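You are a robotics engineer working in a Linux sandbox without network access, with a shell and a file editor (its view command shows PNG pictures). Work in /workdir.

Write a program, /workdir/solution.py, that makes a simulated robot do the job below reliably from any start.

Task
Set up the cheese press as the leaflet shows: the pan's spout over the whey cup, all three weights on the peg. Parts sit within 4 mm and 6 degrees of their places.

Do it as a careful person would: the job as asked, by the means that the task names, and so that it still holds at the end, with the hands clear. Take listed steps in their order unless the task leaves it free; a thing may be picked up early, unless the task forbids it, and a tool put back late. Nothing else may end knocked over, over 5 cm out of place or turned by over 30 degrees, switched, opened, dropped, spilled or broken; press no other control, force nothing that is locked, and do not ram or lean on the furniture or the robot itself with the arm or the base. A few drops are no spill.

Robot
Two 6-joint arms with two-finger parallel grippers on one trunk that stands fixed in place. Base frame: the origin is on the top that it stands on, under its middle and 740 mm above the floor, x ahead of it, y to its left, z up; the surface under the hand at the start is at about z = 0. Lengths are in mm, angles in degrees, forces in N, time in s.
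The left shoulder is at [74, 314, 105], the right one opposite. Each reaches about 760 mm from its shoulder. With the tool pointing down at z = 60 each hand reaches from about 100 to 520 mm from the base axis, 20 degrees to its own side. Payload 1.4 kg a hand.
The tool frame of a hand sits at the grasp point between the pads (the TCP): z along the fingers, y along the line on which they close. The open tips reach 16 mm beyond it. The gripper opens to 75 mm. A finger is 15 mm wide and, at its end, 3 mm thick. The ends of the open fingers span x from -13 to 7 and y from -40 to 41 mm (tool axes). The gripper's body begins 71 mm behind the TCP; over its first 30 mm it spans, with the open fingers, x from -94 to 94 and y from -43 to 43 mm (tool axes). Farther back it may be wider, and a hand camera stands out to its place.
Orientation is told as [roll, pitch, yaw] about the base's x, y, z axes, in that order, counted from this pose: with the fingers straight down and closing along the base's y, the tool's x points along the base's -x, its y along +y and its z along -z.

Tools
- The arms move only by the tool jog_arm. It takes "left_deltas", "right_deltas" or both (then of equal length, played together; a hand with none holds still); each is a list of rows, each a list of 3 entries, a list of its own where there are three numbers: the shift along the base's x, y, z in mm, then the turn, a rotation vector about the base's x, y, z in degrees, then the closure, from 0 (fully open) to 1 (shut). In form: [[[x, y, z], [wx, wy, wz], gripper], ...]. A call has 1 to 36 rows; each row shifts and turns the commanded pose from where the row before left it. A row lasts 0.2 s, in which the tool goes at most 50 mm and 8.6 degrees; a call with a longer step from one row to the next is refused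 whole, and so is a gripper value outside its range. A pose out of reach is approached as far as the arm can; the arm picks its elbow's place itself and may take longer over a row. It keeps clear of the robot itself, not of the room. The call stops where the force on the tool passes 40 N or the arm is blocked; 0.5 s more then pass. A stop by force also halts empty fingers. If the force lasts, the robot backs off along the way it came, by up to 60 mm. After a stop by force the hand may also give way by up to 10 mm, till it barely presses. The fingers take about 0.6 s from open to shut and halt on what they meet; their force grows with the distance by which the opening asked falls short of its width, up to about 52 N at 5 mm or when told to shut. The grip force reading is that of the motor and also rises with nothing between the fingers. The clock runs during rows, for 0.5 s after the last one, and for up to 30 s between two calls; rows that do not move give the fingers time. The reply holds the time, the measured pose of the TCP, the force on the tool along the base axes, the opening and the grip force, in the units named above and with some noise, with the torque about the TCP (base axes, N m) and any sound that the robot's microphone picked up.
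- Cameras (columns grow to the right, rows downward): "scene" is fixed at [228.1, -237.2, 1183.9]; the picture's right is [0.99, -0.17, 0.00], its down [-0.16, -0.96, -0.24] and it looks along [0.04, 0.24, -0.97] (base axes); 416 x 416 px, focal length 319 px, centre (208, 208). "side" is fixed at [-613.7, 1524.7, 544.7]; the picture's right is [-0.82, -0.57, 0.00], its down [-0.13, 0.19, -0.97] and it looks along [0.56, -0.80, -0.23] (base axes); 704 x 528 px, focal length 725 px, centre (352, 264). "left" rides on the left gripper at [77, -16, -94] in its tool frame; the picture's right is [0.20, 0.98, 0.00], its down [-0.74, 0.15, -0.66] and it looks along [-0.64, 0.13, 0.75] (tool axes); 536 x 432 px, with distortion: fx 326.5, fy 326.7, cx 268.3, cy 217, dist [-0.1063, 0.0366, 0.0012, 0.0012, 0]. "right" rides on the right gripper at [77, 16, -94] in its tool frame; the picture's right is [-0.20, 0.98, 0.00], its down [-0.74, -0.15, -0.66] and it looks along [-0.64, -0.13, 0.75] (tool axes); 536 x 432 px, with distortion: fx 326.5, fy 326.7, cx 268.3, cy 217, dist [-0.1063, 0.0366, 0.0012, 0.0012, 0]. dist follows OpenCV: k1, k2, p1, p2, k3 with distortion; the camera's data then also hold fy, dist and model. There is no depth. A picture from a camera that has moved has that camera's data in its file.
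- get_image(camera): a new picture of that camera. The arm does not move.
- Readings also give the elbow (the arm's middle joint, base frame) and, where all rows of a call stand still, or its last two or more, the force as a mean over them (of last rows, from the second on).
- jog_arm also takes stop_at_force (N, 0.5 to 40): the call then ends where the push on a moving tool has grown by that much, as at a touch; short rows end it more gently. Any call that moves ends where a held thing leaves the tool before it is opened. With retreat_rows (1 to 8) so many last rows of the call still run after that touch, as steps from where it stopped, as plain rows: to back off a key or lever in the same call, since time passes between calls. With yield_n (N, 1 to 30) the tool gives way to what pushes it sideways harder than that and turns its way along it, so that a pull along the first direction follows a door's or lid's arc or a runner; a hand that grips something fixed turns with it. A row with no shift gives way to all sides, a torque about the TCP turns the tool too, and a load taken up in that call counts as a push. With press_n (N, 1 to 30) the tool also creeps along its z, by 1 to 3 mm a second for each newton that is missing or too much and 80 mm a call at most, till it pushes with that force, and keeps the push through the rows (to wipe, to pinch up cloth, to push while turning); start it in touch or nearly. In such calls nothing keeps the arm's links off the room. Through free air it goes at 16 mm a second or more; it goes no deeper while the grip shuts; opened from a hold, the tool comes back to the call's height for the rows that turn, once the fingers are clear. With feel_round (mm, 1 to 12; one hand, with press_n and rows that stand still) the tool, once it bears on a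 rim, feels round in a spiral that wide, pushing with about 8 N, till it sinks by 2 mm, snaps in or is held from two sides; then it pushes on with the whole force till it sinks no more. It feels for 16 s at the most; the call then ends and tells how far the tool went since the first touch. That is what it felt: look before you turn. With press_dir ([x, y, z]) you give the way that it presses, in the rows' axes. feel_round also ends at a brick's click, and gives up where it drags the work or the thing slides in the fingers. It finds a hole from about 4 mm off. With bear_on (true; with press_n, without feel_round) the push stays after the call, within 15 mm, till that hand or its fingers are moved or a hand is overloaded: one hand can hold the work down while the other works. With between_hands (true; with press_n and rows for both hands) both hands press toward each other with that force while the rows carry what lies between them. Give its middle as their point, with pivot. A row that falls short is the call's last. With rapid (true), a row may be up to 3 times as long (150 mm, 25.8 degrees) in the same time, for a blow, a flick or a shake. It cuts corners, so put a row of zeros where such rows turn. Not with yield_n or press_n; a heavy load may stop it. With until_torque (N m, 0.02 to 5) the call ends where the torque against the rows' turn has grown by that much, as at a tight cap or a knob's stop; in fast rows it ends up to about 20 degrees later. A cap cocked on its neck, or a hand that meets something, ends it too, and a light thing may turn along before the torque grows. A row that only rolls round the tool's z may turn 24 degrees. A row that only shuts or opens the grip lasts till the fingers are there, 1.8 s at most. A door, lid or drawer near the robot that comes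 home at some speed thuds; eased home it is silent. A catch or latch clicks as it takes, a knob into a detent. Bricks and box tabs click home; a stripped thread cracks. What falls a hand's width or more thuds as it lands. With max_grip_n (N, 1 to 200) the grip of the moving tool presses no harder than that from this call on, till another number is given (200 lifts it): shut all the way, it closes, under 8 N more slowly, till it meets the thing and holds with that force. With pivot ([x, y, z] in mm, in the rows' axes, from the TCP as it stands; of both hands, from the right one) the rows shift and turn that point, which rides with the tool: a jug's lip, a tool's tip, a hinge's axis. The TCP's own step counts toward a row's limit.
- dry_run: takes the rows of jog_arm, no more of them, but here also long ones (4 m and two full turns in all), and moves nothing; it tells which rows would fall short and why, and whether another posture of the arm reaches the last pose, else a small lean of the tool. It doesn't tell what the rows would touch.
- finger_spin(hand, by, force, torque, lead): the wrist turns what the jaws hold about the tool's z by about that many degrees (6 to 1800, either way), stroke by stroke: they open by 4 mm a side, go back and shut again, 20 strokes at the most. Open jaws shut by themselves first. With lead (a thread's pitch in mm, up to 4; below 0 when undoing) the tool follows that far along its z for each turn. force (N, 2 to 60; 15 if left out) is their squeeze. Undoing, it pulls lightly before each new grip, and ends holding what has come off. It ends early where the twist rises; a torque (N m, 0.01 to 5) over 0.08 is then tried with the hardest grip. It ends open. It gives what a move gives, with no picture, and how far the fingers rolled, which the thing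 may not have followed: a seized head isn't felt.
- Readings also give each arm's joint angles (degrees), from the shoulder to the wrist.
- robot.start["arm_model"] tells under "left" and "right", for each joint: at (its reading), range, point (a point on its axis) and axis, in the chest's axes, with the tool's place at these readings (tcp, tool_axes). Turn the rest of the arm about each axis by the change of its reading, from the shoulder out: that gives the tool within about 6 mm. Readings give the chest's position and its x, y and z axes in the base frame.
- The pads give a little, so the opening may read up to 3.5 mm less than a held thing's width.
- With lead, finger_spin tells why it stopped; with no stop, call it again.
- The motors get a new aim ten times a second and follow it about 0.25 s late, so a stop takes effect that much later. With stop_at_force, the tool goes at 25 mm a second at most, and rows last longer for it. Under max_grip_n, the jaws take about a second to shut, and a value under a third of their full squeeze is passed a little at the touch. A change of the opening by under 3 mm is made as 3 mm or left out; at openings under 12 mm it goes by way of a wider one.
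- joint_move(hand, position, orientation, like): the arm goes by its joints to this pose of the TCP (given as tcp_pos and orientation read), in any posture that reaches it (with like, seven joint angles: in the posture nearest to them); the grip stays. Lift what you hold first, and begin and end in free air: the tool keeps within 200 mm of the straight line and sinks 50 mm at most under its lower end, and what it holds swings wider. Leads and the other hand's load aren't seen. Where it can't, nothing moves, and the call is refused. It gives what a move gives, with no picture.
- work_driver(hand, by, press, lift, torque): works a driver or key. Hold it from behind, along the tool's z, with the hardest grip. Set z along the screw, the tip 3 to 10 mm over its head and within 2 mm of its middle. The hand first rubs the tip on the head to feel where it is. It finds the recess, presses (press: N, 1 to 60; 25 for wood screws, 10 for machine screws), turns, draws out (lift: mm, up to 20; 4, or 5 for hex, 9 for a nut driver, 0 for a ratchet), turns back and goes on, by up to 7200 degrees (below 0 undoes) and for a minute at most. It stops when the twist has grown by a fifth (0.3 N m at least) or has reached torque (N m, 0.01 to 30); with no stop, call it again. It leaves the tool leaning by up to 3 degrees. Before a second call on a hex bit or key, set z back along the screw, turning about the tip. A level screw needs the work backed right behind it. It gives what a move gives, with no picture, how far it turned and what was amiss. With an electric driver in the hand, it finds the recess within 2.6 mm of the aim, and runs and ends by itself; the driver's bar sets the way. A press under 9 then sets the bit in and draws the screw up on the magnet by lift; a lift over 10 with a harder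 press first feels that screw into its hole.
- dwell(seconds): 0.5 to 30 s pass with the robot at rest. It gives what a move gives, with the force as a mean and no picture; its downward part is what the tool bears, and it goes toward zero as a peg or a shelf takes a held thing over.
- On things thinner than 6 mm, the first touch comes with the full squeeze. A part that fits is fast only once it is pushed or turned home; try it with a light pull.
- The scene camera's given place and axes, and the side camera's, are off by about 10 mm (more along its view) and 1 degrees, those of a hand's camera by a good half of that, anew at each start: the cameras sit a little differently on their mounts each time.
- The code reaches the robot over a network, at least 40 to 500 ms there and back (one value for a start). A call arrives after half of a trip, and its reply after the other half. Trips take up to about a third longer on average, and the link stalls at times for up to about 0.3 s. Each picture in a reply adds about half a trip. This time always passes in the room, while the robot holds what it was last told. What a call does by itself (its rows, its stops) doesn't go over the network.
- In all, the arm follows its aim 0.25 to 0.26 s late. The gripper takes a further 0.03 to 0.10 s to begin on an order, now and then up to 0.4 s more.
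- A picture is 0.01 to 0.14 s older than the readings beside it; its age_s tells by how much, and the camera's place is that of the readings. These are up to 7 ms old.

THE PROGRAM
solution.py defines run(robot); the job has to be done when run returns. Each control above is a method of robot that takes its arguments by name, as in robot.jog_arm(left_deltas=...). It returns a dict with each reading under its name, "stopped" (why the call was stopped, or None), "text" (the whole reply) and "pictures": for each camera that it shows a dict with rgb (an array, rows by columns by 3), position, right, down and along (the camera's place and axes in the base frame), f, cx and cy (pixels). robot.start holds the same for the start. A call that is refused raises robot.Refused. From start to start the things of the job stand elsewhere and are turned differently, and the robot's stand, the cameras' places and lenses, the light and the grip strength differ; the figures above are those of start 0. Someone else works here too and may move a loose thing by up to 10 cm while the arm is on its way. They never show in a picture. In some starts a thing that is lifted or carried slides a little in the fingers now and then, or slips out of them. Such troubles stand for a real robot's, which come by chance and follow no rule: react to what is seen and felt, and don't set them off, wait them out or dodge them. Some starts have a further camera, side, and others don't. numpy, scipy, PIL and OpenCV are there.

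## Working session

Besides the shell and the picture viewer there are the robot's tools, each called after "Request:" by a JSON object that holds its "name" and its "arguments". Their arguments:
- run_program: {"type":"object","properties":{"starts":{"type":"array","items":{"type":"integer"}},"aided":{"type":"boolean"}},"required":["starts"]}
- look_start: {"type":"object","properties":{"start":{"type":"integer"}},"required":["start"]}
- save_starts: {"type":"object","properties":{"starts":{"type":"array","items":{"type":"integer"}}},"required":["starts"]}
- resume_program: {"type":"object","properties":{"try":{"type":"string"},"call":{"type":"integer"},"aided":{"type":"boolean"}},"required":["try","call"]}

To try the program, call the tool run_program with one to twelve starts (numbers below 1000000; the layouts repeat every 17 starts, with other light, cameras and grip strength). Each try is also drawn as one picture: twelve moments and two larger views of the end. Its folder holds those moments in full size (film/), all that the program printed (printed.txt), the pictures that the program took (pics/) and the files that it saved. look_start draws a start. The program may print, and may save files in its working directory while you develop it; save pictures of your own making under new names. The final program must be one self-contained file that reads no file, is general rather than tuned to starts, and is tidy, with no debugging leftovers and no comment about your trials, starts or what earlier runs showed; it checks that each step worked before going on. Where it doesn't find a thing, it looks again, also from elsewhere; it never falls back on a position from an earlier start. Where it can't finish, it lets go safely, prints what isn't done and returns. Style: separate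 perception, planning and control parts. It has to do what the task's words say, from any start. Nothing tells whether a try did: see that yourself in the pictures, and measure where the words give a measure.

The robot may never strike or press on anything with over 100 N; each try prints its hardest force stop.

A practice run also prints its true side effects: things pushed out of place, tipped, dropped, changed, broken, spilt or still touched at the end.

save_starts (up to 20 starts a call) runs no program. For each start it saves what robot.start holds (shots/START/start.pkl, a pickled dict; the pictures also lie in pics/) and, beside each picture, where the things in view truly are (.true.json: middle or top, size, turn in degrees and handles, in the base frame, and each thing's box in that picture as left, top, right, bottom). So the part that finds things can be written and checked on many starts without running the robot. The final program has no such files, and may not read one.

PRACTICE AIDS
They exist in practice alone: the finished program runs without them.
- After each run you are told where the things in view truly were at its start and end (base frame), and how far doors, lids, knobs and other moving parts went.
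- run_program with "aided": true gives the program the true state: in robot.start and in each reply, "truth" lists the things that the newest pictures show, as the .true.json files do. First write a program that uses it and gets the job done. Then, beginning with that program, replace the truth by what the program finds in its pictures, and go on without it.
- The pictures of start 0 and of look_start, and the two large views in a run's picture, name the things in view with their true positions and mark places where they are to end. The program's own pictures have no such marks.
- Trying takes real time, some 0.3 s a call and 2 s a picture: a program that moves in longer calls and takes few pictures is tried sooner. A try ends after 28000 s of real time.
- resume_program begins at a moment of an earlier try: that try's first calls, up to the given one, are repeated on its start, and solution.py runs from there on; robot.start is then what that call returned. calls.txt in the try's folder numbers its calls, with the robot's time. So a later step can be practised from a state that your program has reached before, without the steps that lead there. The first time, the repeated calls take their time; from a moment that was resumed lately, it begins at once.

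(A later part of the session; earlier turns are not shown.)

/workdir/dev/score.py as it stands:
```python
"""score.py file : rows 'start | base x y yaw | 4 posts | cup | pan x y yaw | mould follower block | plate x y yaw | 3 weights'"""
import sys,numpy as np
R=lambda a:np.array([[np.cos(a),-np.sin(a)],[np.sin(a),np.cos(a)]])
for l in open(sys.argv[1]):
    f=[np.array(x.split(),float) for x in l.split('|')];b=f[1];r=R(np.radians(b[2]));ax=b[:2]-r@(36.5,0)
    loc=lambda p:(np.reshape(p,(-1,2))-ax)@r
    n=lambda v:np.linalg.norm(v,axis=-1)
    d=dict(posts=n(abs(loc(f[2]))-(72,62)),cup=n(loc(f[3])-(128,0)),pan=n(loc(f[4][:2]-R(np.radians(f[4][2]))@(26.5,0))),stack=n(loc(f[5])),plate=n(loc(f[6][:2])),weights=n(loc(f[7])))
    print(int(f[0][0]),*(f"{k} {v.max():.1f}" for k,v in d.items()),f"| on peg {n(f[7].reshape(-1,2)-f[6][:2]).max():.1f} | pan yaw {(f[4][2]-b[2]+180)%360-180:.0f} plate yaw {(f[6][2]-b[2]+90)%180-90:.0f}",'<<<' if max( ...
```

Request:
{"name": "run_program", "arguments": {"starts": [1136,1137,1138,1139,1140,1141,1142,1143,1144,1145,1146,1152]}}

```text
start 1136: the program ran to its end; ended at 817 s after 758 calls; force stops 0; side effects: none; picture: runs/040_start1136/film.png
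truly, at the start (base frame, mm): cheese press base middle [342.0, 150.0, 27.0], turned -170.0 degrees; guide post middle [505.0, 550.0, 101.0], turned -90.0 degrees; guide post middle [505.0, 495.0, 101.0], turned -90.0 degrees; guide post middle [505.0, 440.0, 101.0], turned -90.0 degrees; guide post middle [505.0, 385.0, 101.0], turned -90.0 degrees; whey cup middle [207.0, -502.0, 28.0], turned 177.0 degrees; drip pan middle [268.0, -363.0, 18.0], turned 89.0 degrees; filled cheese mould middle [408.0, -274.0, 48.0], turned 6.0 degrees; round follower middle [417.0, -470.0, 27.0], turned 109.0 degrees; pusher block middle [305.0, -521.0, 31.0], turned -121.0 degrees; pressing plate middle [330.0, 470.0, 61.0], turned -90.0 degrees; iron weight middle [452.0, 399.0, 21.0], turned -2.0 degrees; iron weight middle [258.0, 320.0, 21.0], turned -39.0 degrees; iron weight middle [470.0, 313.0, 21.0], turned -90.0 degrees; right press board middle [329.0, -385.0, 4.0], turned -92.0 degrees; left press board middle [390.0, 425.0, 17.0], turned -90.0 degrees
truly, at the end (base frame, mm): cheese press base middle [342.0, 150.0, 27.0], turned -170.0 degrees; guide post middle [296.0, 205.0, 113.0], turned -146.0 degrees; guide post middle [319.0, 84.0, 113.0], turned -159.0 degrees; guide post middle [438.0, 231.0, 113.0], turned -120.0 degrees; guide post middle [460.0, 109.0, 113.0], turned -125.0 degrees; whey cup middle [253.0, 134.0, 26.0], turned -112.0 degrees; drip pan middle [351.0, 153.0, 60.0], turned -170.0 degrees; filled cheese mould middle [378.0, 157.0, 96.0], turned 69.0 degrees; round follower middle [380.0, 158.0, 129.0], turned -175.0 degrees; pusher block middle [380.0, 158.0, 145.0], turned -25.0 degrees; pressing plate middle [378.0, 157.0, 220.0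], turned -169.0 degrees; iron weight middle [378.0, 156.0, 221.0], turned -37.0 degrees; iron weight middle [377.0, 157.0, 247.0], turned -103.0 degrees; iron weight middle [377.0, 157.0, 195.0], turned -49.0 degrees; right press board middle [329.0, -385.0, 4.0], turned -92.0 degrees; left press board middle [390.0, 425.0, 17.0], turned -90.0 degrees
The cheese press is set up.

start 1137: the program ran to its end; ended at 853 s after 743 calls; force stops 0; side effects: none; picture: runs/040_start1137/film.png
truly, at the start (base frame, mm): cheese press base middle [326.0, 71.0, 27.0], turned -103.0 degrees; guide post middle [505.0, 550.0, 101.0], turned -90.0 degrees; guide post middle [505.0, 495.0, 101.0], turned -90.0 degrees; guide post middle [505.0, 440.0, 101.0], turned -90.0 degrees; guide post middle [505.0, 385.0, 101.0], turned -90.0 degrees; whey cup middle [293.0, -474.0, 28.0], turned 20.0 degrees; drip pan middle [257.0, -218.0, 18.0], turned 116.0 degrees; filled cheese mould middle [420.0, -280.0, 48.0], turned -90.0 degrees; round follower middle [432.0, -494.0, 27.0], turned 61.0 degrees; pusher block middle [293.0, -392.0, 31.0], turned -70.0 degrees; pressing plate middle [330.0, 470.0, 61.0], turned -90.0 degrees; iron weight middle [260.0, 307.0, 21.0], turned 122.0 degrees; iron weight middle [385.0, 297.0, 21.0], turned -98.0 degrees; iron weight middle [470.0, 313.0, 21.0], turned -90.0 degrees; right press board middle [345.0, -365.0, 4.0], turned -90.0 degrees; left press board middle [390.0, 425.0, 17.0], turned -90.0 degrees
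truly, at the end (base frame, mm): cheese press base middle [326.0, 71.0, 27.0], turned -103.0 degrees; guide post middle [290.0, 190.0, 113.0], turned -148.0 degrees; guide post middle [258.0, 50.0, 113.0], turned -173.0 degrees; guide post middle [410.0, 162.0, 113.0], turned -133.0 degrees; guide post middle [378.0, 23.0, 113.0], turned -143.0 degrees; whey cup middle [304.0, -18.0, 26.0], turned 143.0 degrees; drip pan middle [329.0, 79.0, 60.0], turned -103.0 degrees; filled cheese mould middle [336.0, 105.0, 96.0], turned -35.0 degrees; round follower middle [334.0, 105.0, 129.0], turned 164.0 degrees; pusher block middle [335.0, 105.0, 145.0], turned 22.0 degrees; pressing plate middle [333.0, 106.0, 220.0], turned -103.0 degrees; iron weight middle [332.0, 105.0, 247.0], turned 50.0 degrees; iron weight middle [332.0, 106.0, 221.0], turned -144.0 degrees; iron weight middle [333.0, 105.0, 195.0], turned -147.0 degrees; right press board middle [345.0, -365.0, 4.0], turned -90.0 degrees; left press board middle [390.0, 425.0, 17.0], turned -90.0 degrees
The cheese press is set up.

start 1138: the program ran to its end; ended at 1087 s after 898 calls; force stops 0; side effects: none; picture: runs/040_start1138/film.png
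truly, at the start (base frame, mm): cheese press base middle [246.0, 102.0, 27.0], turned -122.0 degrees; guide post middle [505.0, 550.0, 101.0], turned -90.0 degrees; guide post middle [505.0, 495.0, 101.0], turned -90.0 degrees; guide post middle [505.0, 440.0, 101.0], turned -90.0 degrees; guide post middle [505.0, 385.0, 101.0], turned -90.0 degrees; whey cup middle [268.0, -490.0, 28.0], turned 81.0 degrees; drip pan middle [257.0, -214.0, 18.0], turned -61.0 degrees; filled cheese mould middle [411.0, -234.0, 48.0], turned -178.0 degrees; round follower middle [448.0, -485.0, 27.0], turned -173.0 degrees; pusher block middle [183.0, -462.0, 28.0], turned 26.0 degrees; pressing plate middle [286.0, 470.0, 61.0], turned -156.0 degrees; iron weight middle [290.0, 313.0, 21.0], turned -90.0 degrees; iron weight middle [380.0, 313.0, 21.0], turned -90.0 degrees; iron weight middle [469.0, 289.0, 21.0], turned -140.0 degrees; right press board middle [345.0, -365.0, 4.0], turned -90.0 degrees; left press board middle [390.0, 425.0, 17.0], turned -90.0 degrees
truly, at the end (base frame, mm): cheese press base middle [246.0, 102.0, 27.0], turned -122.0 degrees; guide post middle [252.0, 227.0, 113.0], turned -133.0 degrees; guide post middle [175.0, 106.0, 113.0], turned -167.0 degrees; guide post middle [357.0, 161.0, 113.0], turned -132.0 degrees; guide post middle [280.0, 39.0, 113.0], turned -147.0 degrees; whey cup middle [198.0, 26.0, 26.0], turned -173.0 degrees; drip pan middle [250.0, 111.0, 60.0], turned -123.0 degrees; filled cheese mould middle [266.0, 134.0, 96.0], turned -121.0 degrees; round follower middle [266.0, 133.0, 129.0], turned -77.0 degrees; pusher block middle [266.0, 132.0, 145.0], turned -144.0 degrees; pressing plate middle [265.0, 134.0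, 220.0], turned 58.0 degrees; iron weight middle [263.0, 133.0, 247.0], turned -74.0 degrees; iron weight middle [263.0, 134.0, 221.0], turned -99.0 degrees; iron weight middle [264.0, 134.0, 195.0], turned -179.0 degrees; right press board middle [345.0, -365.0, 4.0], turned -90.0 degrees; left press board middle [390.0, 425.0, 17.0], turned -90.0 degrees
The cheese press is set up.

start 1139: the program ran to its end; ended at 1002 s after 891 calls; force stops 0; side effects: none; picture: runs/040_start1139/film.png
truly, at the start (base frame, mm): cheese press base middle [297.0, 138.0, 27.0], turned -8.0 degrees; guide post middle [504.0, 553.0, 101.0], turned -90.0 degrees; guide post middle [504.0, 498.0, 101.0], turned -90.0 degrees; guide post middle [504.0, 443.0, 101.0], turned -90.0 degrees; guide post middle [504.0, 388.0, 101.0], turned -90.0 degrees; whey cup middle [231.0, -482.0, 28.0], turned -23.0 degrees; drip pan middle [267.0, -210.0, 18.0], turned -114.0 degrees; filled cheese mould middle [429.0, -242.0, 48.0], turned -159.0 degrees; round follower middle [430.0, -395.0, 27.0], turned -90.0 degrees; pusher block middle [322.0, -391.0, 31.0], turned 161.0 degrees; pressing plate middle [329.0, 472.0, 61.0], turned -90.0 degrees; iron weight middle [226.0, 312.0, 18.0], turned 40.0 degrees; iron weight middle [313.0, 291.0, 21.0], turned -180.0 degrees; iron weight middle [469.0, 316.0, 21.0], turned -90.0 degrees; right press board middle [345.0, -365.0, 4.0], turned -90.0 degrees; left press board middle [389.0, 427.0, 17.0], turned -90.0 degrees
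truly, at the end (base frame, mm): cheese press base middle [297.0, 138.0, 27.0], turned -8.0 degrees; guide post middle [198.0, 214.0, 113.0], turned -146.0 degrees; guide post middle [182.0, 91.0, 113.0], turned -168.0 degrees; guide post middle [341.0, 195.0, 113.0], turned -128.0 degrees; guide post middle [325.0, 72.0, 113.0], turned -138.0 degrees; whey cup middle [389.0, 127.0, 26.0], turned 149.0 degrees; drip pan middle [288.0, 139.0, 60.0], turned -9.0 degrees; filled cheese mould middle [260.0, 144.0, 96.0], turned -104.0 degrees; round follower middle [261.0, 145.0, 129.0], turned 5.0 degrees; pusher block middle [261.0, 144.0, 145.0], turned -93.0 degrees; pressing plate middle [262.0, 143.0, 220.0], turned 173.0 degrees; iron weight middle [261.0, 144.0, 247.0], turned -29.0 degrees; iron weight middle [261.0, 142.0, 221.0], turned -169.0 degrees; iron weight middle [263.0, 144.0, 195.0], turned -99.0 degrees; right press board middle [345.0, -365.0, 4.0], turned -90.0 degrees; left press board middle [389.0, 427.0, 17.0], turned -90.0 degrees
The cheese press is set up.

start 1140: the program ran to its end; ended at 837 s after 747 calls; force stops 0; side effects: none; picture: runs/040_start1140/film.png
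truly, at the start (base frame, mm): cheese press base middle [395.0, 76.0, 27.0], turned -97.0 degrees; guide post middle [505.0, 550.0, 101.0], turned -90.0 degrees; guide post middle [505.0, 495.0, 101.0], turned -90.0 degrees; guide post middle [505.0, 440.0, 101.0], turned -90.0 degrees; guide post middle [505.0, 385.0, 101.0], turned -90.0 degrees; whey cup middle [210.0, -462.0, 28.0], turned -7.0 degrees; drip pan middle [248.0, -215.0, 18.0], turned -56.0 degrees; filled cheese mould middle [420.0, -280.0, 48.0], turned -90.0 degrees; round follower middle [430.0, -395.0, 27.0], turned -90.0 degrees; pusher block middle [440.0, -530.0, 28.0], turned -143.0 degrees; pressing plate middle [303.0, 447.0, 61.0], turned 3.0 degrees; iron weight middle [290.0, 313.0, 21.0], turned -90.0 degrees; iron weight middle [380.0, 313.0, 21.0], turned -90.0 degrees; iron weight middle [470.0, 313.0, 21.0], turned -90.0 degrees; right press board middle [345.0, -365.0, 4.0], turned -90.0 degrees; left press board middle [390.0, 425.0, 17.0], turned -90.0 degrees
truly, at the end (base frame, mm): cheese press base middle [395.0, 76.0, 27.0], turned -97.0 degrees; guide post middle [346.0, 191.0, 113.0], turned -142.0 degrees; guide post middle [329.0, 48.0, 113.0], turned -151.0 degrees; guide post middle [469.0, 176.0, 113.0], turned -126.0 degrees; guide post middle [452.0, 33.0, 113.0], turned -136.0 degrees; whey cup middle [383.0, -16.0, 26.0], turned 136.0 degrees; drip pan middle [394.0, 85.0, 60.0], turned -97.0 degrees; filled cheese mould middle [399.0, 110.0, 96.0], turned -49.0 degrees; round follower middle [399.0, 112.0, 129.0], turned -32.0 degrees; pusher block middle [400.0, 112.0, 145.0], turned -54.0 degrees; pressing plate middle [399.0, 112.0, 220.0], turned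 -97.0 degrees; iron weight middle [399.0, 113.0, 247.0], turned -147.0 degrees; iron weight middle [400.0, 112.0, 221.0], turned -142.0 degrees; iron weight middle [399.0, 113.0, 195.0], turned -138.0 degrees; right press board middle [345.0, -365.0, 4.0], turned -90.0 degrees; left press board middle [390.0, 425.0, 17.0], turned -90.0 degrees
The cheese press is set up.

start 1141: the program ran to its end; ended at 813 s after 745 calls; force stops 0; side effects: none; picture: runs/040_start1141/film.png
truly, at the start (base frame, mm): cheese press base middle [333.0, 94.0, 27.0], turned 176.0 degrees; guide post middle [503.0, 552.0, 101.0], turned -89.0 degrees; guide post middle [504.0, 497.0, 101.0], turned -89.0 degrees; guide post middle [505.0, 442.0, 101.0], turned -89.0 degrees; guide post middle [506.0, 387.0, 101.0], turned -89.0 degrees; whey cup middle [295.0, -484.0, 28.0], turned -174.0 degrees; drip pan middle [238.0, -339.0, 18.0], turned 61.0 degrees; filled cheese mould middle [402.0, -284.0, 48.0], turned -86.0 degrees; round follower middle [419.0, -398.0, 27.0], turned -86.0 degrees; pusher block middle [180.0, -511.0, 28.0], turned -109.0 degrees; pressing plate middle [357.0, 476.0, 61.0], turned -86.0 degrees; iron weight middle [250.0, 316.0, 21.0], turned -59.0 degrees; iron weight middle [388.0, 294.0, 21.0], turned -21.0 degrees; iron weight middle [472.0, 314.0, 21.0], turned -89.0 degrees; right press board middle [333.0, -374.0, 4.0], turned -86.0 degrees; left press board middle [390.0, 425.0, 17.0], turned -89.0 degrees
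truly, at the end (base frame, mm): cheese press base middle [333.0, 94.0, 27.0], turned 176.0 degrees; guide post middle [302.0, 159.0, 113.0], turned -150.0 degrees; guide post middle [293.0, 35.0, 113.0], turned -160.0 degrees; guide post middle [445.0, 149.0, 113.0], turned -134.0 degrees; guide post middle [437.0, 26.0, 113.0], turned -139.0 degrees; whey cup middle [242.0, 100.0, 26.0], turned -136.0 degrees; drip pan middle [341.0, 95.0, 60.0], turned 176.0 degrees; filled cheese mould middle [368.0, 93.0, 96.0], turned -46.0 degrees; round follower middle [368.0, 91.0, 129.0], turned -23.0 degrees; pusher block middle [369.0, 91.0, 145.0], turned 50.0 degrees; pressing plate middle [369.0, 93.0, 220.0], turned 176.0 degrees; iron weight middle [370.0, 93.0, 247.0], turned -41.0 degrees; iron weight middle [369.0, 93.0, 221.0], turned -64.0 degrees; iron weight middle [369.0, 92.0, 195.0], turned -111.0 degrees; right press board middle [333.0, -374.0, 4.0], turned -86.0 degrees; left press board middle [390.0, 425.0, 17.0], turned -89.0 degrees
The cheese press is set up.

start 1142: the program ran to its end; ended at 1579 s after 953 calls; force stops 0; side effects: none; picture: runs/040_start1142/film.png
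truly, at the start (base frame, mm): cheese press base middle [330.0, 217.0, 27.0], turned -171.0 degrees; guide post middle [482.0, 638.0, 101.0], turned -90.0 degrees; guide post middle [481.0, 583.0, 101.0], turned -90.0 degrees; guide post middle [481.0, 528.0, 101.0], turned -90.0 degrees; guide post middle [481.0, 473.0, 101.0], turned -90.0 degrees; whey cup middle [182.0, -383.0, 25.0], turned -25.0 degrees; drip pan middle [207.0, -218.0, 18.0], turned -106.0 degrees; filled cheese mould middle [432.0, -182.0, 48.0], turned -174.0 degrees; round follower middle [430.0, -295.0, 27.0], turned -90.0 degrees; pusher block middle [408.0, -389.0, 31.0], turned -171.0 degrees; pressing plate middle [327.0, 574.0, 61.0], turned 5.0 degrees; iron weight middle [265.0, 402.0, 21.0], turned -90.0 degrees; iron weight middle [355.0, 402.0, 21.0], turned -90.0 degrees; iron weight middle [445.0, 401.0, 21.0], turned -90.0 degrees; right press board middle [345.0, -265.0, 4.0], turned -90.0 degrees; left press board middle [366.0, 514.0, 17.0], turned -90.0 degrees
truly, at the end (base frame, mm): cheese press base middle [330.0, 217.0, 27.0], turned -171.0 degrees; guide post middle [285.0, 272.0, 113.0], turned -135.0 degrees; guide post middle [305.0, 150.0, 113.0], turned -160.0 degrees; guide post middle [427.0, 296.0, 113.0], turned -129.0 degrees; guide post middle [447.0, 173.0, 113.0], turned -130.0 degrees; whey cup middle [239.0, 201.0, 26.0], turned -112.0 degrees; drip pan middle [338.0, 218.0, 60.0], turned -170.0 degrees; filled cheese mould middle [366.0, 222.0, 96.0], turned -93.0 degrees; round follower middle [365.0, 222.0, 129.0], turned -29.0 degrees; pusher block middle [365.0, 222.0, 145.0], turned -96.0 degrees; pressing plate middle [366.0, 222.0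, 220.0], turned 10.0 degrees; iron weight middle [365.0, 223.0, 247.0], turned -95.0 degrees; iron weight middle [367.0, 221.0, 221.0], turned -135.0 degrees; iron weight middle [367.0, 222.0, 195.0], turned -125.0 degrees; right press board middle [345.0, -265.0, 4.0], turned -90.0 degrees; left press board middle [366.0, 514.0, 17.0], turned -90.0 degrees
The cheese press is set up.

start 1143: the program ran to its end; ended at 897 s after 862 calls; force stops 0; side effects: none; picture: runs/040_start1143/film.png
truly, at the start (base frame, mm): cheese press base middle [363.0, 83.0, 27.0], turned -95.0 degrees; guide post middle [482.0, 548.0, 101.0], turned -87.0 degrees; guide post middle [485.0, 493.0, 101.0], turned -87.0 degrees; guide post middle [488.0, 438.0, 101.0], turned -87.0 degrees; guide post middle [490.0, 383.0, 101.0], turned -87.0 degrees; whey cup middle [255.0, -470.0, 28.0], turned -90.0 degrees; drip pan middle [237.0, -329.0, 18.0], turned 84.0 degrees; filled cheese mould middle [420.0, -280.0, 48.0], turned -90.0 degrees; round follower middle [430.0, -395.0, 27.0], turned -90.0 degrees; pusher block middle [377.0, -512.0, 31.0], turned 82.0 degrees; pressing plate middle [344.0, 465.0, 61.0], turned 12.0 degrees; iron weight middle [279.0, 301.0, 21.0], turned -87.0 degrees; iron weight middle [359.0, 320.0, 21.0], turned 87.0 degrees; iron weight middle [459.0, 309.0, 21.0], turned -87.0 degrees; right press board middle [345.0, -365.0, 4.0], turned -90.0 degrees; left press board middle [373.0, 417.0, 17.0], turned -87.0 degrees
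truly, at the end (base frame, mm): cheese press base middle [363.0, 83.0, 27.0], turned -95.0 degrees; guide post middle [312.0, 197.0, 113.0], turned -140.0 degrees; guide post middle [298.0, 54.0, 113.0], turned -155.0 degrees; guide post middle [436.0, 185.0, 113.0], turned -126.0 degrees; guide post middle [422.0, 42.0, 113.0], turned -136.0 degrees; whey cup middle [355.0, -7.0, 26.0], turned 43.0 degrees; drip pan middle [364.0, 92.0, 60.0], turned -95.0 degrees; filled cheese mould middle [366.0, 121.0, 96.0], turned -37.0 degrees; round follower middle [366.0, 119.0, 129.0], turned -23.0 degrees; pusher block middle [366.0, 119.0, 145.0], turned 179.0 degrees; pressing plate middle [367.0, 120.0, 220.0], turned -95.0 degrees; iron weight middle [366.0, 119.0, 247.0], turned -83.0 degrees; iron weight middle [366.0, 119.0, 221.0], turned 75.0 degrees; iron weight middle [368.0, 119.0, 195.0], turned -129.0 degrees; right press board middle [345.0, -365.0, 4.0], turned -90.0 degrees; left press board middle [373.0, 417.0, 17.0], turned -87.0 degrees
The cheese press is set up.

start 1144: the program ran to its end; ended at 1024 s after 917 calls; force stops 0; side effects: none; picture: runs/040_start1144/film.png
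truly, at the start (base frame, mm): cheese press base middle [350.0, 171.0, 27.0], turned 159.0 degrees; guide post middle [511.0, 607.0, 101.0], turned -92.0 degrees; guide post middle [509.0, 552.0, 101.0], turned -92.0 degrees; guide post middle [508.0, 497.0, 101.0], turned -92.0 degrees; guide post middle [506.0, 442.0, 101.0], turned -92.0 degrees; whey cup middle [317.0, -440.0, 28.0], turned -160.0 degrees; drip pan middle [231.0, -260.0, 18.0], turned 131.0 degrees; filled cheese mould middle [409.0, -183.0, 48.0], turned -147.0 degrees; round follower middle [430.0, -345.0, 27.0], turned -90.0 degrees; pusher block middle [465.0, -451.0, 31.0], turned -91.0 degrees; pressing plate middle [334.0, 532.0, 61.0], turned -92.0 degrees; iron weight middle [232.0, 371.0, 20.0], turned -60.0 degrees; iron weight middle [368.0, 357.0, 21.0], turned -1.0 degrees; iron weight middle [447.0, 355.0, 21.0], turned -12.0 degrees; right press board middle [345.0, -315.0, 4.0], turned -90.0 degrees; left press board middle [392.0, 485.0, 17.0], turned -92.0 degrees
truly, at the end (base frame, mm): cheese press base middle [350.0, 171.0, 27.0], turned 159.0 degrees; guide post middle [340.0, 241.0, 113.0], turned -132.0 degrees; guide post middle [295.0, 126.0, 113.0], turned -165.0 degrees; guide post middle [474.0, 189.0, 113.0], turned -137.0 degrees; guide post middle [429.0, 73.0, 113.0], turned -151.0 degrees; whey cup middle [264.0, 203.0, 26.0], turned -7.0 degrees; drip pan middle [359.0, 168.0, 60.0], turned 159.0 degrees; filled cheese mould middle [384.0, 159.0, 96.0], turned -111.0 degrees; round follower middle [385.0, 158.0, 129.0], turned -35.0 degrees; pusher block middle [386.0, 157.0, 145.0], turned -23.0 degrees; pressing plate middle [384.0, 158.0, 220.0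], turned 159.0 degrees; iron weight middle [384.0, 157.0, 247.0], turned -56.0 degrees; iron weight middle [385.0, 158.0, 221.0], turned -42.0 degrees; iron weight middle [384.0, 158.0, 195.0], turned -43.0 degrees; right press board middle [345.0, -315.0, 4.0], turned -90.0 degrees; left press board middle [392.0, 485.0, 17.0], turned -92.0 degrees
The cheese press is set up.

start 1145: the program ran to its end; ended at 855 s after 748 calls; force stops 0; side effects: none; picture: runs/040_start1145/film.png
truly, at the start (base frame, mm): cheese press base middle [246.0, 127.0, 27.0], turned -172.0 degrees; guide post middle [500.0, 552.0, 101.0], turned -89.0 degrees; guide post middle [501.0, 497.0, 101.0], turned -89.0 degrees; guide post middle [502.0, 442.0, 101.0], turned -89.0 degrees; guide post middle [502.0, 387.0, 101.0], turned -89.0 degrees; whey cup middle [325.0, -268.0, 28.0], turned -14.0 degrees; drip pan middle [186.0, -210.0, 17.0], turned 97.0 degrees; filled cheese mould middle [294.0, -400.0, 48.0], turned -95.0 degrees; round follower middle [428.0, -405.0, 27.0], turned -90.0 degrees; pusher block middle [431.0, -488.0, 31.0], turned 83.0 degrees; pressing plate middle [307.0, 466.0, 61.0], turned 95.0 degrees; iron weight middle [257.0, 295.0, 21.0], turned -63.0 degrees; iron weight middle [356.0, 303.0, 21.0], turned -1.0 degrees; iron weight middle [441.0, 295.0, 21.0], turned -66.0 degrees; right press board middle [343.0, -375.0, 4.0], turned -90.0 degrees; left press board middle [387.0, 426.0, 17.0], turned -89.0 degrees
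truly, at the end (base frame, mm): cheese press base middle [246.0, 127.0, 27.0], turned -172.0 degrees; guide post middle [203.0, 183.0, 113.0], turned -152.0 degrees; guide post middle [220.0, 61.0, 113.0], turned -179.0 degrees; guide post middle [345.0, 202.0, 113.0], turned -128.0 degrees; guide post middle [362.0, 79.0, 113.0], turned -138.0 degrees; whey cup middle [156.0, 113.0, 26.0], turned -17.0 degrees; drip pan middle [256.0, 129.0, 60.0], turned -171.0 degrees; filled cheese mould middle [282.0, 132.0, 96.0], turned -11.0 degrees; round follower middle [281.0, 133.0, 129.0], turned -11.0 degrees; pusher block middle [280.0, 133.0, 145.0], turned 175.0 degrees; pressing plate middle [283.0, 132.0, 220.0], turned 8.0 degrees; iron weight middle [282.0, 131.0, 247.0], turned -49.0 degrees; iron weight middle [283.0, 131.0, 221.0], turned 1.0 degrees; iron weight middle [283.0, 131.0, 195.0], turned -50.0 degrees; right press board middle [343.0, -375.0, 4.0], turned -90.0 degrees; left press board middle [387.0, 426.0, 17.0], turned -89.0 degrees
The cheese press is set up.

start 1146: the program ran to its end; ended at 858 s after 720 calls; force stops 0; side effects: none; picture: runs/040_start1146/film.png
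truly, at the start (base frame, mm): cheese press base middle [223.0, 100.0, 27.0], turned -174.0 degrees; guide post middle [505.0, 500.0, 101.0], turned -90.0 degrees; guide post middle [505.0, 445.0, 101.0], turned -90.0 degrees; guide post middle [505.0, 390.0, 101.0], turned -90.0 degrees; guide post middle [505.0, 335.0, 101.0], turned -90.0 degrees; whey cup middle [193.0, -533.0, 28.0], turned 43.0 degrees; drip pan middle [236.0, -262.0, 18.0], turned -158.0 degrees; filled cheese mould middle [400.0, -319.0, 48.0], turned -87.0 degrees; round follower middle [417.0, -433.0, 27.0], turned -87.0 degrees; pusher block middle [328.0, -521.0, 31.0], turned -15.0 degrees; pressing plate middle [242.0, 441.0, 61.0], turned -92.0 degrees; iron weight middle [397.0, 342.0, 21.0], turned -116.0 degrees; iron weight middle [380.0, 263.0, 21.0], turned -90.0 degrees; iron weight middle [470.0, 263.0, 21.0], turned -90.0 degrees; right press board middle [330.0, -408.0, 4.0], turned -87.0 degrees; left press board middle [390.0, 375.0, 17.0], turned -90.0 degrees
truly, at the end (base frame, mm): cheese press base middle [223.0, 100.0, 27.0], turned -174.0 degrees; guide post middle [181.0, 158.0, 113.0], turned -154.0 degrees; guide post middle [324.0, 174.0, 113.0], turned -134.0 degrees; guide post middle [195.0, 35.0, 113.0], turned -164.0 degrees; guide post middle [338.0, 51.0, 113.0], turned -139.0 degrees; whey cup middle [132.0, 90.0, 26.0], turned 109.0 degrees; drip pan middle [231.0, 102.0, 60.0], turned -174.0 degrees; filled cheese mould middle [259.0, 104.0, 96.0], turned -24.0 degrees; round follower middle [260.0, 103.0, 129.0], turned -6.0 degrees; pusher block middle [260.0, 104.0, 145.0], turned 91.0 degrees; pressing plate middle [259.0, 104.0, 220.0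], turned -174.0 degrees; iron weight middle [260.0, 102.0, 221.0], turned 161.0 degrees; iron weight middle [260.0, 103.0, 247.0], turned -118.0 degrees; iron weight middle [259.0, 104.0, 195.0], turned -114.0 degrees; right press board middle [330.0, -408.0, 4.0], turned -87.0 degrees; left press board middle [390.0, 375.0, 17.0], turned -90.0 degrees
The cheese press is set up.

start 1152: the program ran to its end; ended at 1005 s after 786 calls; force stops 0; side effects: none; picture: runs/040_start1152/film.png
truly, at the start (base frame, mm): cheese press base middle [317.0, 67.0, 27.0], turned -101.0 degrees; guide post middle [505.0, 550.0, 101.0], turned -90.0 degrees; guide post middle [505.0, 495.0, 101.0], turned -90.0 degrees; guide post middle [505.0, 440.0, 101.0], turned -90.0 degrees; guide post middle [505.0, 385.0, 101.0], turned -90.0 degrees; whey cup middle [418.0, -497.0, 28.0], turned 165.0 degrees; drip pan middle [218.0, -287.0, 18.0], turned -109.0 degrees; filled cheese mould middle [401.0, -276.0, 48.0], turned -94.0 degrees; round follower middle [408.0, -376.0, 27.0], turned -99.0 degrees; pusher block middle [232.0, -496.0, 31.0], turned 20.0 degrees; pressing plate middle [274.0, 469.0, 61.0], turned 20.0 degrees; iron weight middle [290.0, 313.0, 21.0], turned -90.0 degrees; iron weight middle [446.0, 419.0, 21.0], turned 174.0 degrees; iron weight middle [470.0, 313.0, 21.0], turned -90.0 degrees; right press board middle [321.0, -356.0, 4.0], turned -94.0 degrees; left press board middle [390.0, 425.0, 17.0], turned -90.0 degrees
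truly, at the end (base frame, mm): cheese press base middle [317.0, 67.0, 27.0], turned -101.0 degrees; guide post middle [276.0, 185.0, 113.0], turned -146.0 degrees; guide post middle [250.0, 44.0, 113.0], turned -175.0 degrees; guide post middle [398.0, 162.0, 113.0], turned -130.0 degrees; guide post middle [372.0, 21.0, 113.0], turned -141.0 degrees; whey cup middle [299.0, -23.0, 26.0], turned -96.0 degrees; drip pan middle [319.0, 76.0, 60.0], turned -101.0 degrees; filled cheese mould middle [324.0, 103.0, 96.0], turned -38.0 degrees; round follower middle [324.0, 102.0, 129.0], turned -30.0 degrees; pusher block middle [324.0, 102.0, 145.0], turned 144.0 degrees; pressing plate middle [323.0, 103.0, 220.0], turned -101.0 degrees; iron weight middle [324.0, 103.0, 247.0], turned -155.0 degrees; iron weight middle [324.0, 103.0, 221.0], turned 118.0 degrees; iron weight middle [324.0, 103.0, 195.0], turned -136.0 degrees; right press board middle [321.0, -356.0, 4.0], turned -94.0 degrees; left press board middle [390.0, 425.0, 17.0], turned -90.0 degrees
The cheese press is set up.
```

```bash
cd /workdir; cat > tmp/b040.txt <<'EOF'
1136|342 150 -170|296 205 319 84 438 231 460 109|253 134|351 153 -170|378 157 380 158 380 158|378 157 -169|378 156 377 157 377 157
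1137|326 71 -103|290 190 258 50 410 162 378 23|304 -18|329 79 -103|336 105 334 105 335 105|333 106 -103|332 105 332 106 333 105
1138|246 102 -122|252 227 175 106 357 161 280 39|198 26|250 111 -123|266 134 266 133 266 132|265 134 58|263 133 263 134 264 134
1139|297 138 -8|198 214 182 91 341 195 325 72|389 127|288 139 -9|260 144 261 145 261 144|262 143 173|261 144 261 142 263 144
1140|395 76 -97|346 191 329 48 469 176 452 33|383 -16|394 85 -97|399 110 399 112 400 112|399 112 -97|399 113 400 112 399 113
1141|333 94 176|302 159 293 35 445 149 437 26|242 100|341 95 176|368 93 368 91 369 91|369 93 176|370 93 369 93 369 92
1142|330 217 -171|285 272 305 150 427 296 447 173|239 201|338 218 -170|366 222 365 222 365 222|366 222 10|365 223 367 221 367 222
1143|363 83 -95|312 197 298 54 436 185 422 42|355 -7|364 92 -95|366 121 366 119 366 119|367 120 -95|366 119 366 119 368 119
1144|350 171 159|340 241 295 126 474 189 429 73|264 203|359 168 159|384 159 385 158 386 157|384 158 159|384 157 385 158 384 158
1145|246 127 -172|203 183 220 61 345 202 362 79|156 113|256 129 -171|282 132 281 133 280 133|283 132 8|282 131 283 131 283 131
1146|223 100 -174|181 158 324 174 195 35 338 51|132 90|231 102 -174|259 104 260 103 260 104|259 104 -174|260 102 260 103 259 104
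1152|317 67 -101|276 185 250 44 398 162 372 21|299 -23|319 76 -101|324 103 324 102 324 102|323 103 -101|324 103 324 103 324 103
EOF
python3 dev/score.py tmp/b040.txt; for d in runs/040*; do echo $d $(ls $d/pics | grep scene.png | tr '\n' ' '); done; cat runs/040_start1142/printed.txt; grep -c . runs/040_start1142/calls.txt; for d in runs/040*; do echo $d $(grep -c dwell $d/calls.txt) $(awk '{print $4}' $d/calls.txt | sort | uniq -c | tr '\n' ' '); done
```

```text
1136 posts 1.7 cup 1.1 pan 1.5 stack 2.6 plate 0.7 weights 1.2 | on peg 1.0 | pan yaw 0 plate yaw 1 
1137 posts 1.1 cup 1.4 pan 1.9 stack 2.4 plate 1.3 weights 2.7 | on peg 1.4 | pan yaw 0 plate yaw 0 
1138 posts 1.3 cup 1.7 pan 0.9 stack 1.2 plate 1.1 weights 2.6 | on peg 2.2 | pan yaw -1 plate yaw 0 
1139 posts 1.5 cup 2.2 pan 1.0 stack 1.9 plate 1.1 weights 2.3 | on peg 1.4 | pan yaw -1 plate yaw 1 
1140 posts 0.8 cup 1.5 pan 2.4 stack 2.3 plate 0.5 weights 0.9 | on peg 1.0 | pan yaw 0 plate yaw 0 
1141 posts 1.4 cup 0.5 pan 2.6 stack 2.1 plate 1.6 weights 1.7 | on peg 1.0 | pan yaw 0 plate yaw 0 
1142 posts 0.9 cup 1.8 pan 2.0 stack 1.3 plate 0.7 weights 2.0 | on peg 1.4 | pan yaw 1 plate yaw 1 
1143 posts 1.9 cup 1.2 pan 1.0 stack 1.6 plate 1.0 weights 1.9 | on peg 1.4 | pan yaw 0 plate yaw 0 
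1144 posts 1.2 cup 1.0 pan 0.7 stack 2.1 plate 0.1 weights 0.9 | on peg 1.0 | pan yaw 0 plate yaw 0 
1145 posts 1.7 cup 1.4 pan 1.1 stack 2.3 plate 0.9 weights 1.4 | on peg 1.4 | pan yaw 1 plate yaw 0 
1146 posts 1.5 cup 0.4 pan 2.2 stack 1.1 plate 0.4 weights 1.9 | on peg 2.2 | pan yaw 0 plate yaw 0 
1152 posts 1.1 cup 0.6 pan 0.8 stack 0.8 plate 1.0 weights 0.2 | on peg 1.0 | pan yaw 0 plate yaw 0 
runs/040_start1136 000_scene.png 007_scene.png
runs/040_start1137 000_scene.png 007_scene.png
runs/040_start1138 000_scene.png 007_scene.png 111_scene.png
runs/040_start1139 000_scene.png 007_scene.png
runs/040_start1140 000_scene.png 007_scene.png
runs/040_start1141 000_scene.png 007_scene.png 290_scene.png
runs/040_start1142 000_scene.png 007_scene.png 113_scene.png
runs/040_start1143 000_scene.png 007_scene.png 824_scene.png
runs/040_start1144 000_scene.png 007_scene.png
runs/040_start1145 000_scene.png 007_scene.png
runs/040_start1146 000_scene.png 007_scene.png
runs/040_start1152 000_scene.png 007_scene.png
The cheese press is set up.
953
runs/040_start1136 0 265 dry_run 186 get_image 307 jog_arm
runs/040_start1137 0 254 dry_run 192 get_image 297 jog_arm
runs/040_start1138 0 311 dry_run 226 get_image 361 jog_arm
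runs/040_start1139 0 308 dry_run 228 get_image 355 jog_arm
runs/040_start1140 0 260 dry_run 183 get_image 304 jog_arm
runs/040_start1141 0 257 dry_run 187 get_image 301 jog_arm
runs/040_start1142 0 331 dry_run 233 get_image 389 jog_arm
runs/040_start1143 0 302 dry_run 208 get_image 352 jog_arm
runs/040_start1144 0 316 dry_run 232 get_image 369 jog_arm
runs/040_start1145 0 260 dry_run 186 get_image 302 jog_arm
runs/040_start1146 0 248 dry_run 182 get_image 290 jog_arm
runs/040_start1152 0 279 dry_run 186 get_image 321 jog_arm
```

View /workdir/runs/040_start1142/film.png

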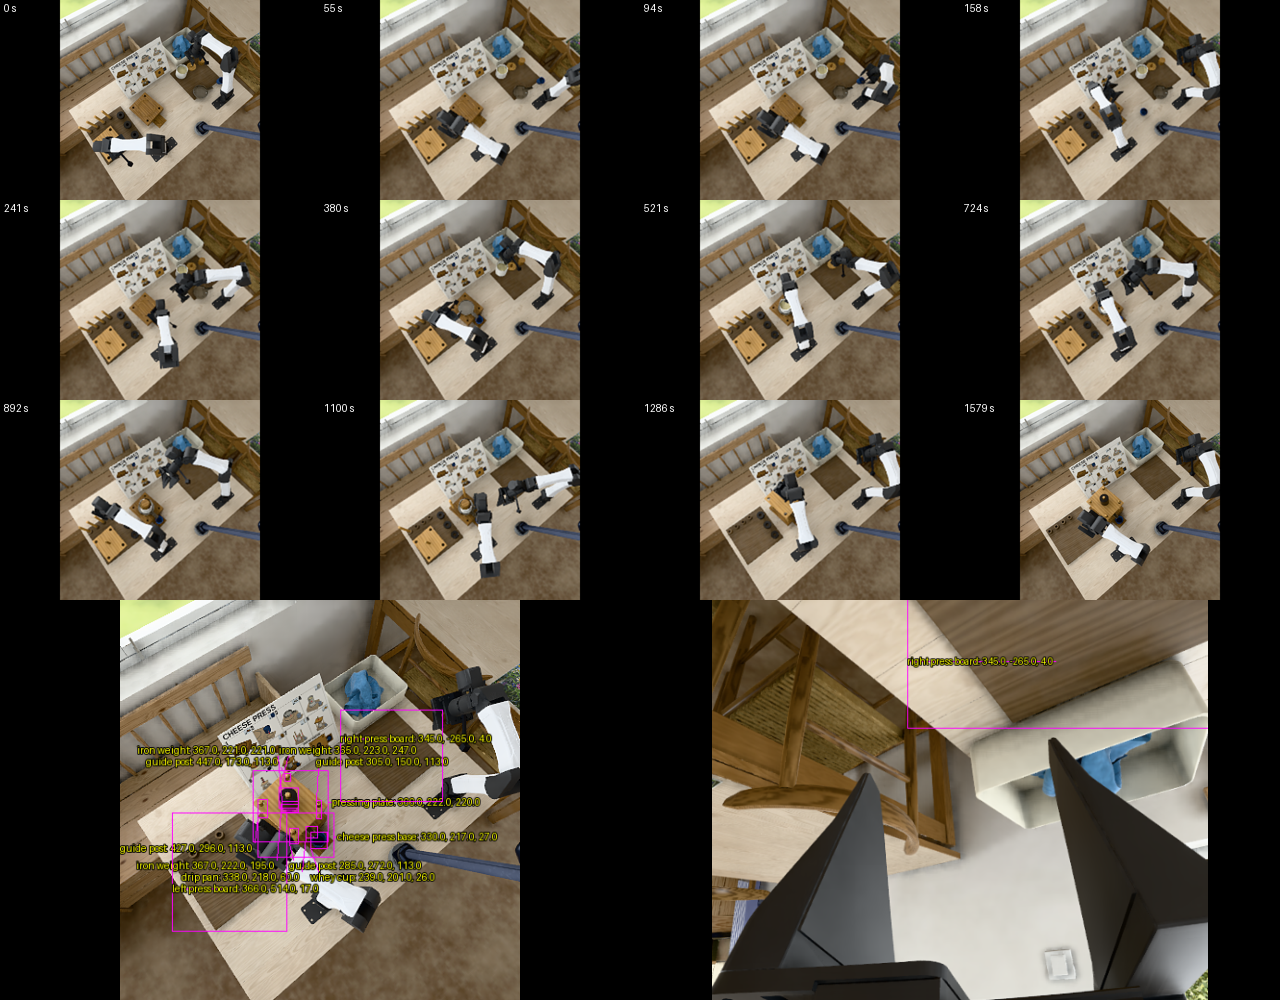

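```bash
cd /workdir && cmp solution.py tmp/final_039.py && echo same && wc -l solution.py && cat tmp/before.py | head -60 && python3 tmp/before.py 040_start1138:111 040_start1141:290 040_start1142:113 040_start1143:824
```

```text
same
2327 solution.py
import cv2,numpy as np,glob,sys
rows=[]
for a in sys.argv[1:]:
    run,n=a.split(':');n=int(n)
    fs=sorted(glob.glob(f'/workdir/runs/{run}/pics/*.png'),key=lambda f:int(f.split('/')[-1].split('_')[0]))
    i=[int(f.split('/')[-1].split('_')[0]) for f in fs].index(n)
    ims=[]
    for f in fs[i-6:i+1]:
        im=cv2.resize(cv2.imread(f),(268,216),interpolation=cv2.INTER_AREA);cv2.putText(im,run[-4:]+' '+f.split('/')[-1][:-4],(3,14),0,.5,(0,255,255),2);ims.append(im)
    rows.append(np.hstack(ims))
cv2.imwrite('/workdir/tmp/a.png',np.vstack(rows))
```

```bash
cd /workdir && for s in 1136 1137 1138 1139 1140 1141 1142 1143 1144 1145 1146 1152; do echo "== $s"; ls runs/040_start$s | tr '\n' ' '; echo; cat runs/040_start$s/printed.txt | head -20; grep -n -i -E "thud|left the tool|slip|lost" runs/040_start$s/calls.txt | head; done
```

```text
== 1136
calls.txt film film.png pics printed.txt solution.py 
The cheese press is set up.
== 1137
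calls.txt film film.png pics printed.txt solution.py 
The cheese press is set up.
== 1138
calls.txt film film.png pics printed.txt solution.py 
The cheese press is set up.
== 1139
calls.txt film film.png pics printed.txt solution.py 
The cheese press is set up.
== 1140
calls.txt film film.png pics printed.txt solution.py 
The cheese press is set up.
== 1141
calls.txt film film.png pics printed.txt solution.py 
The cheese press is set up.
== 1142
calls.txt film film.png pics printed.txt solution.py 
The cheese press is set up.
== 1143
calls.txt film film.png pics printed.txt solution.py 
The cheese press is set up.
== 1144
calls.txt film film.png pics printed.txt solution.py 
The cheese press is set up.
== 1145
calls.txt film film.png pics printed.txt solution.py 
The cheese press is set up.
== 1146
calls.txt film film.png pics printed.txt solution.py 
The cheese press is set up.
== 1152
calls.txt film film.png pics printed.txt solution.py 
The cheese press is set up.
```

View /workdir/tmp/a.png

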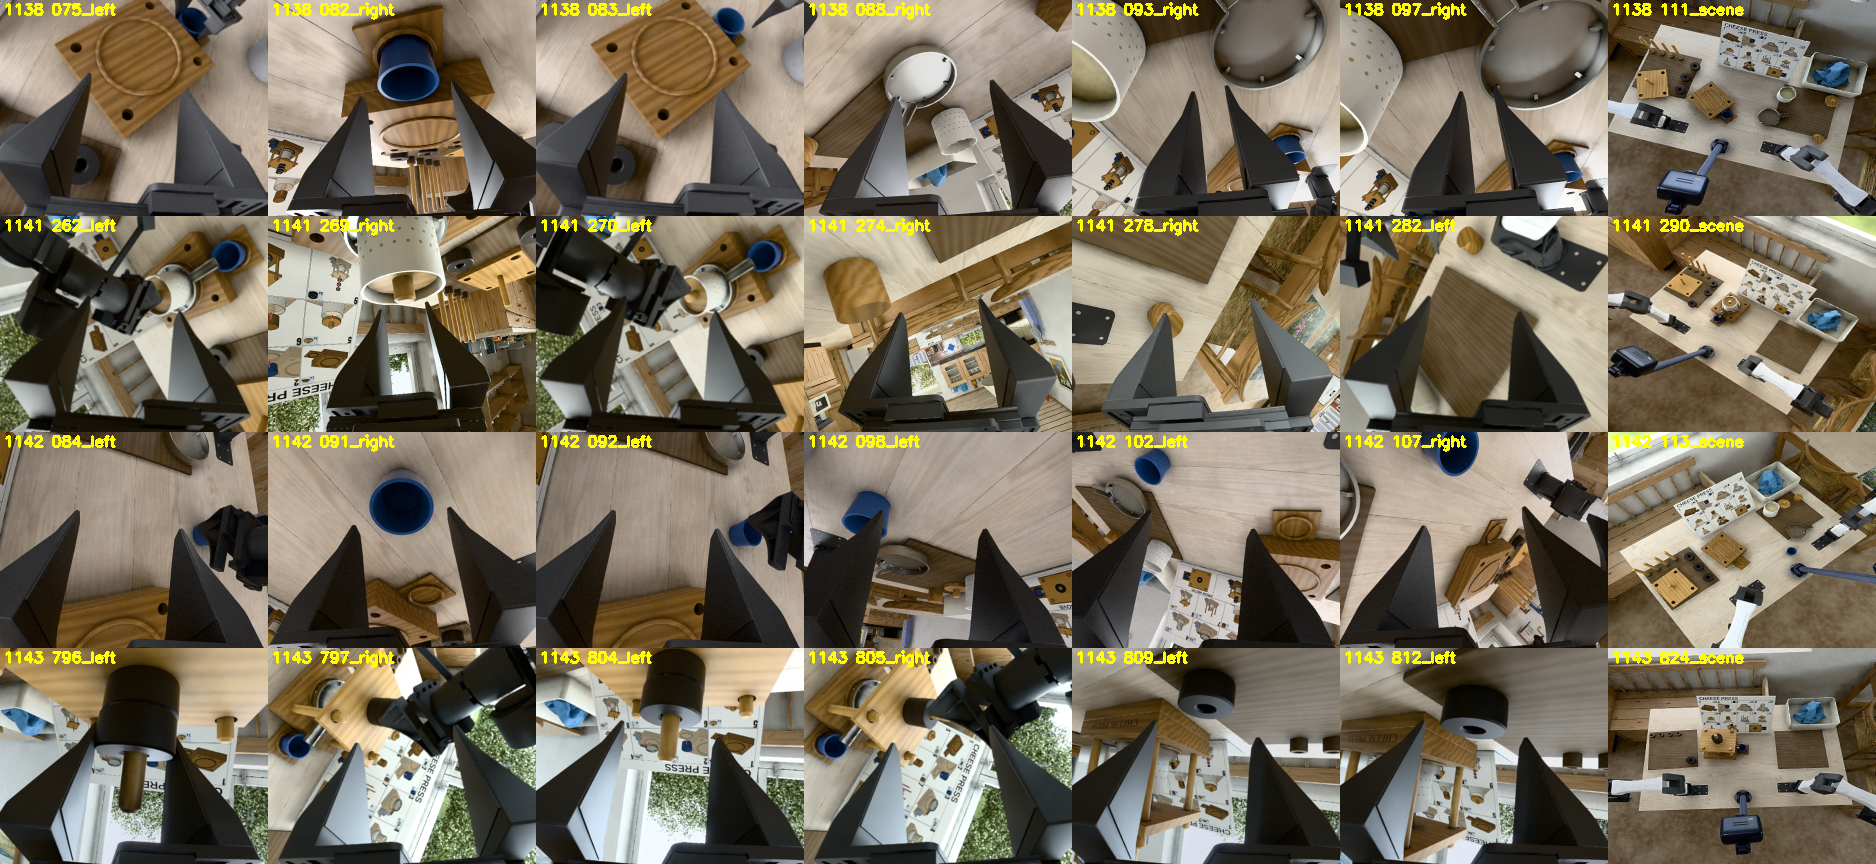

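```bash
cd /workdir && for a in 1138:111 1141:290 1142:113 1143:824; do s=${a%:*}; n=${a#*:}; echo "== $s $n"; head -2 runs/040_start$s/calls.txt | cut -c1-200; awk -v n=$n '{k=$1+0; if (k>=n-14 && k<=n+6) print}' runs/040_start$s/calls.txt | cut -c1-220; done
```

```text
== 1138 111
1 0.2 s dry_run
2 5.7 s jog_arm
97 174.7 s dry_run
98 180.7 s jog_arm
99 180.9 s get_image
100 182.2 s dry_run
101 184.1 s jog_arm
102 184.3 s get_image
103 185.5 s dry_run
104 187.4 s jog_arm
105 188.9 s jog_arm
106 189.1 s dry_run
107 191.2 s jog_arm
108 191.4 s get_image
109 192.3 s dry_run
110 196.2 s jog_arm
111 197.1 s dry_run
112 200.6 s jog_arm
113 200.8 s get_image
114 201.7 s get_image
115 202.9 s dry_run
116 204.4 s jog_arm
117 204.6 s dry_run
== 1141 290
1 0.1 s dry_run
2 5.5 s jog_arm
276 337.2 s jog_arm
277 337.7 s dry_run
278 342.7 s jog_arm
279 342.8 s get_image
280 343.3 s get_image
281 343.9 s dry_run
282 345.1 s jog_arm
283 345.2 s dry_run
284 346.4 s jog_arm
285 346.4 s get_image
286 346.9 s get_image
287 347.5 s dry_run
288 348.7 s jog_arm
289 348.8 s dry_run
290 350.0 s jog_arm
291 350.1 s get_image
292 350.6 s get_image
293 351.2 s dry_run
294 352.4 s jog_arm
295 352.5 s dry_run
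296 353.7 s jog_arm
== 1142 113
1 0.3 s dry_run
2 6.1 s jog_arm
99 212.2 s dry_run
100 213.6 s jog_arm
101 216.6 s jog_arm
102 217.1 s dry_run
103 219.5 s jog_arm
104 220.0 s get_image
105 221.3 s dry_run
106 227.9 s jog_arm
107 228.8 s dry_run
108 235.7 s jog_arm
109 236.2 s get_image
110 237.6 s get_image
111 238.7 s dry_run
112 241.2 s jog_arm
113 241.7 s get_image
114 242.9 s get_image
115 243.9 s dry_run
116 245.5 s jog_arm
117 246.0 s dry_run
118 248.1 s jog_arm
119 248.6 s dry_run
== 1143 824
1 0.1 s dry_run
2 5.5 s jog_arm
810 850.0 s get_image
811 850.5 s dry_run
812 851.6 s jog_arm
813 851.7 s dry_run
814 852.9 s jog_arm
815 852.9 s get_image
816 853.6 s get_image
817 854.0 s dry_run
818 855.3 s jog_arm
819 855.4 s dry_run
820 856.5 s jog_arm
821 856.6 s dry_run
822 858.2 s jog_arm
823 858.2 s dry_run
824 859.8 s jog_arm
825 859.9 s dry_run
826 861.4 s jog_arm
827 861.5 s dry_run
828 863.6 s jog_arm
829 863.7 s dry_run
830 865.3 s jog_arm
```

```bash
cd /workdir && cat > tmp/span.py <<'E'
import cv2,numpy as np,glob,sys
out=sys.argv[1];run=sys.argv[2];a,b=int(sys.argv[3]),int(sys.argv[4])
fs=sorted(glob.glob(f'/workdir/runs/{run}/pics/*.png'),key=lambda f:int(f.split('/')[-1].split('_')[0]))
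fs=[f for f in fs if a<=int(f.split('/')[-1].split('_')[0])<=b]
ims=[]
for f in fs:
    im=cv2.resize(cv2.imread(f),(268,216),interpolation=cv2.INTER_AREA);cv2.putText(im,f.split('/')[-1][:-4],(3,14),0,.5,(0,255,255),2);ims.append(im)
while len(ims)%7: ims.append(np.zeros_like(ims[0]))
cv2.imwrite(out,np.vstack([np.hstack(ims[i:i+7]) for i in range(0,len(ims),7)]))
print(len(fs))
E
python3 tmp/span.py tmp/b.png 040_start1142 0 190
python3 - <<'E'
import cv2,numpy as np,glob
rows=[]
for s,n in ((1138,111),(1141,290),(1142,113),(1143,824)):
    fs=sorted(glob.glob(f'/workdir/runs/040_start{s}/pics/*scene.png'),key=lambda f:int(f.split('/')[-1].split('_')[0]))
    print(s,[f.split('/')[-1] for f in fs])
    a=cv2.imread(fs[0]);b=cv2.imread(f'/workdir/runs/040_start{s}/pics/{n:03d}_scene.png')
    rows.append(np.vstack([cv2.resize(x,(480,480),interpolation=cv2.INTER_CUBIC) for x in (a,b)]))
cv2.imwrite('/workdir/tmp/c.png',np.hstack(rows))
E
```

```text
45
1138 ['000_scene.png', '007_scene.png', '111_scene.png']
1141 ['000_scene.png', '007_scene.png', '290_scene.png']
1142 ['000_scene.png', '007_scene.png', '113_scene.png']
1143 ['000_scene.png', '007_scene.png', '824_scene.png']
```

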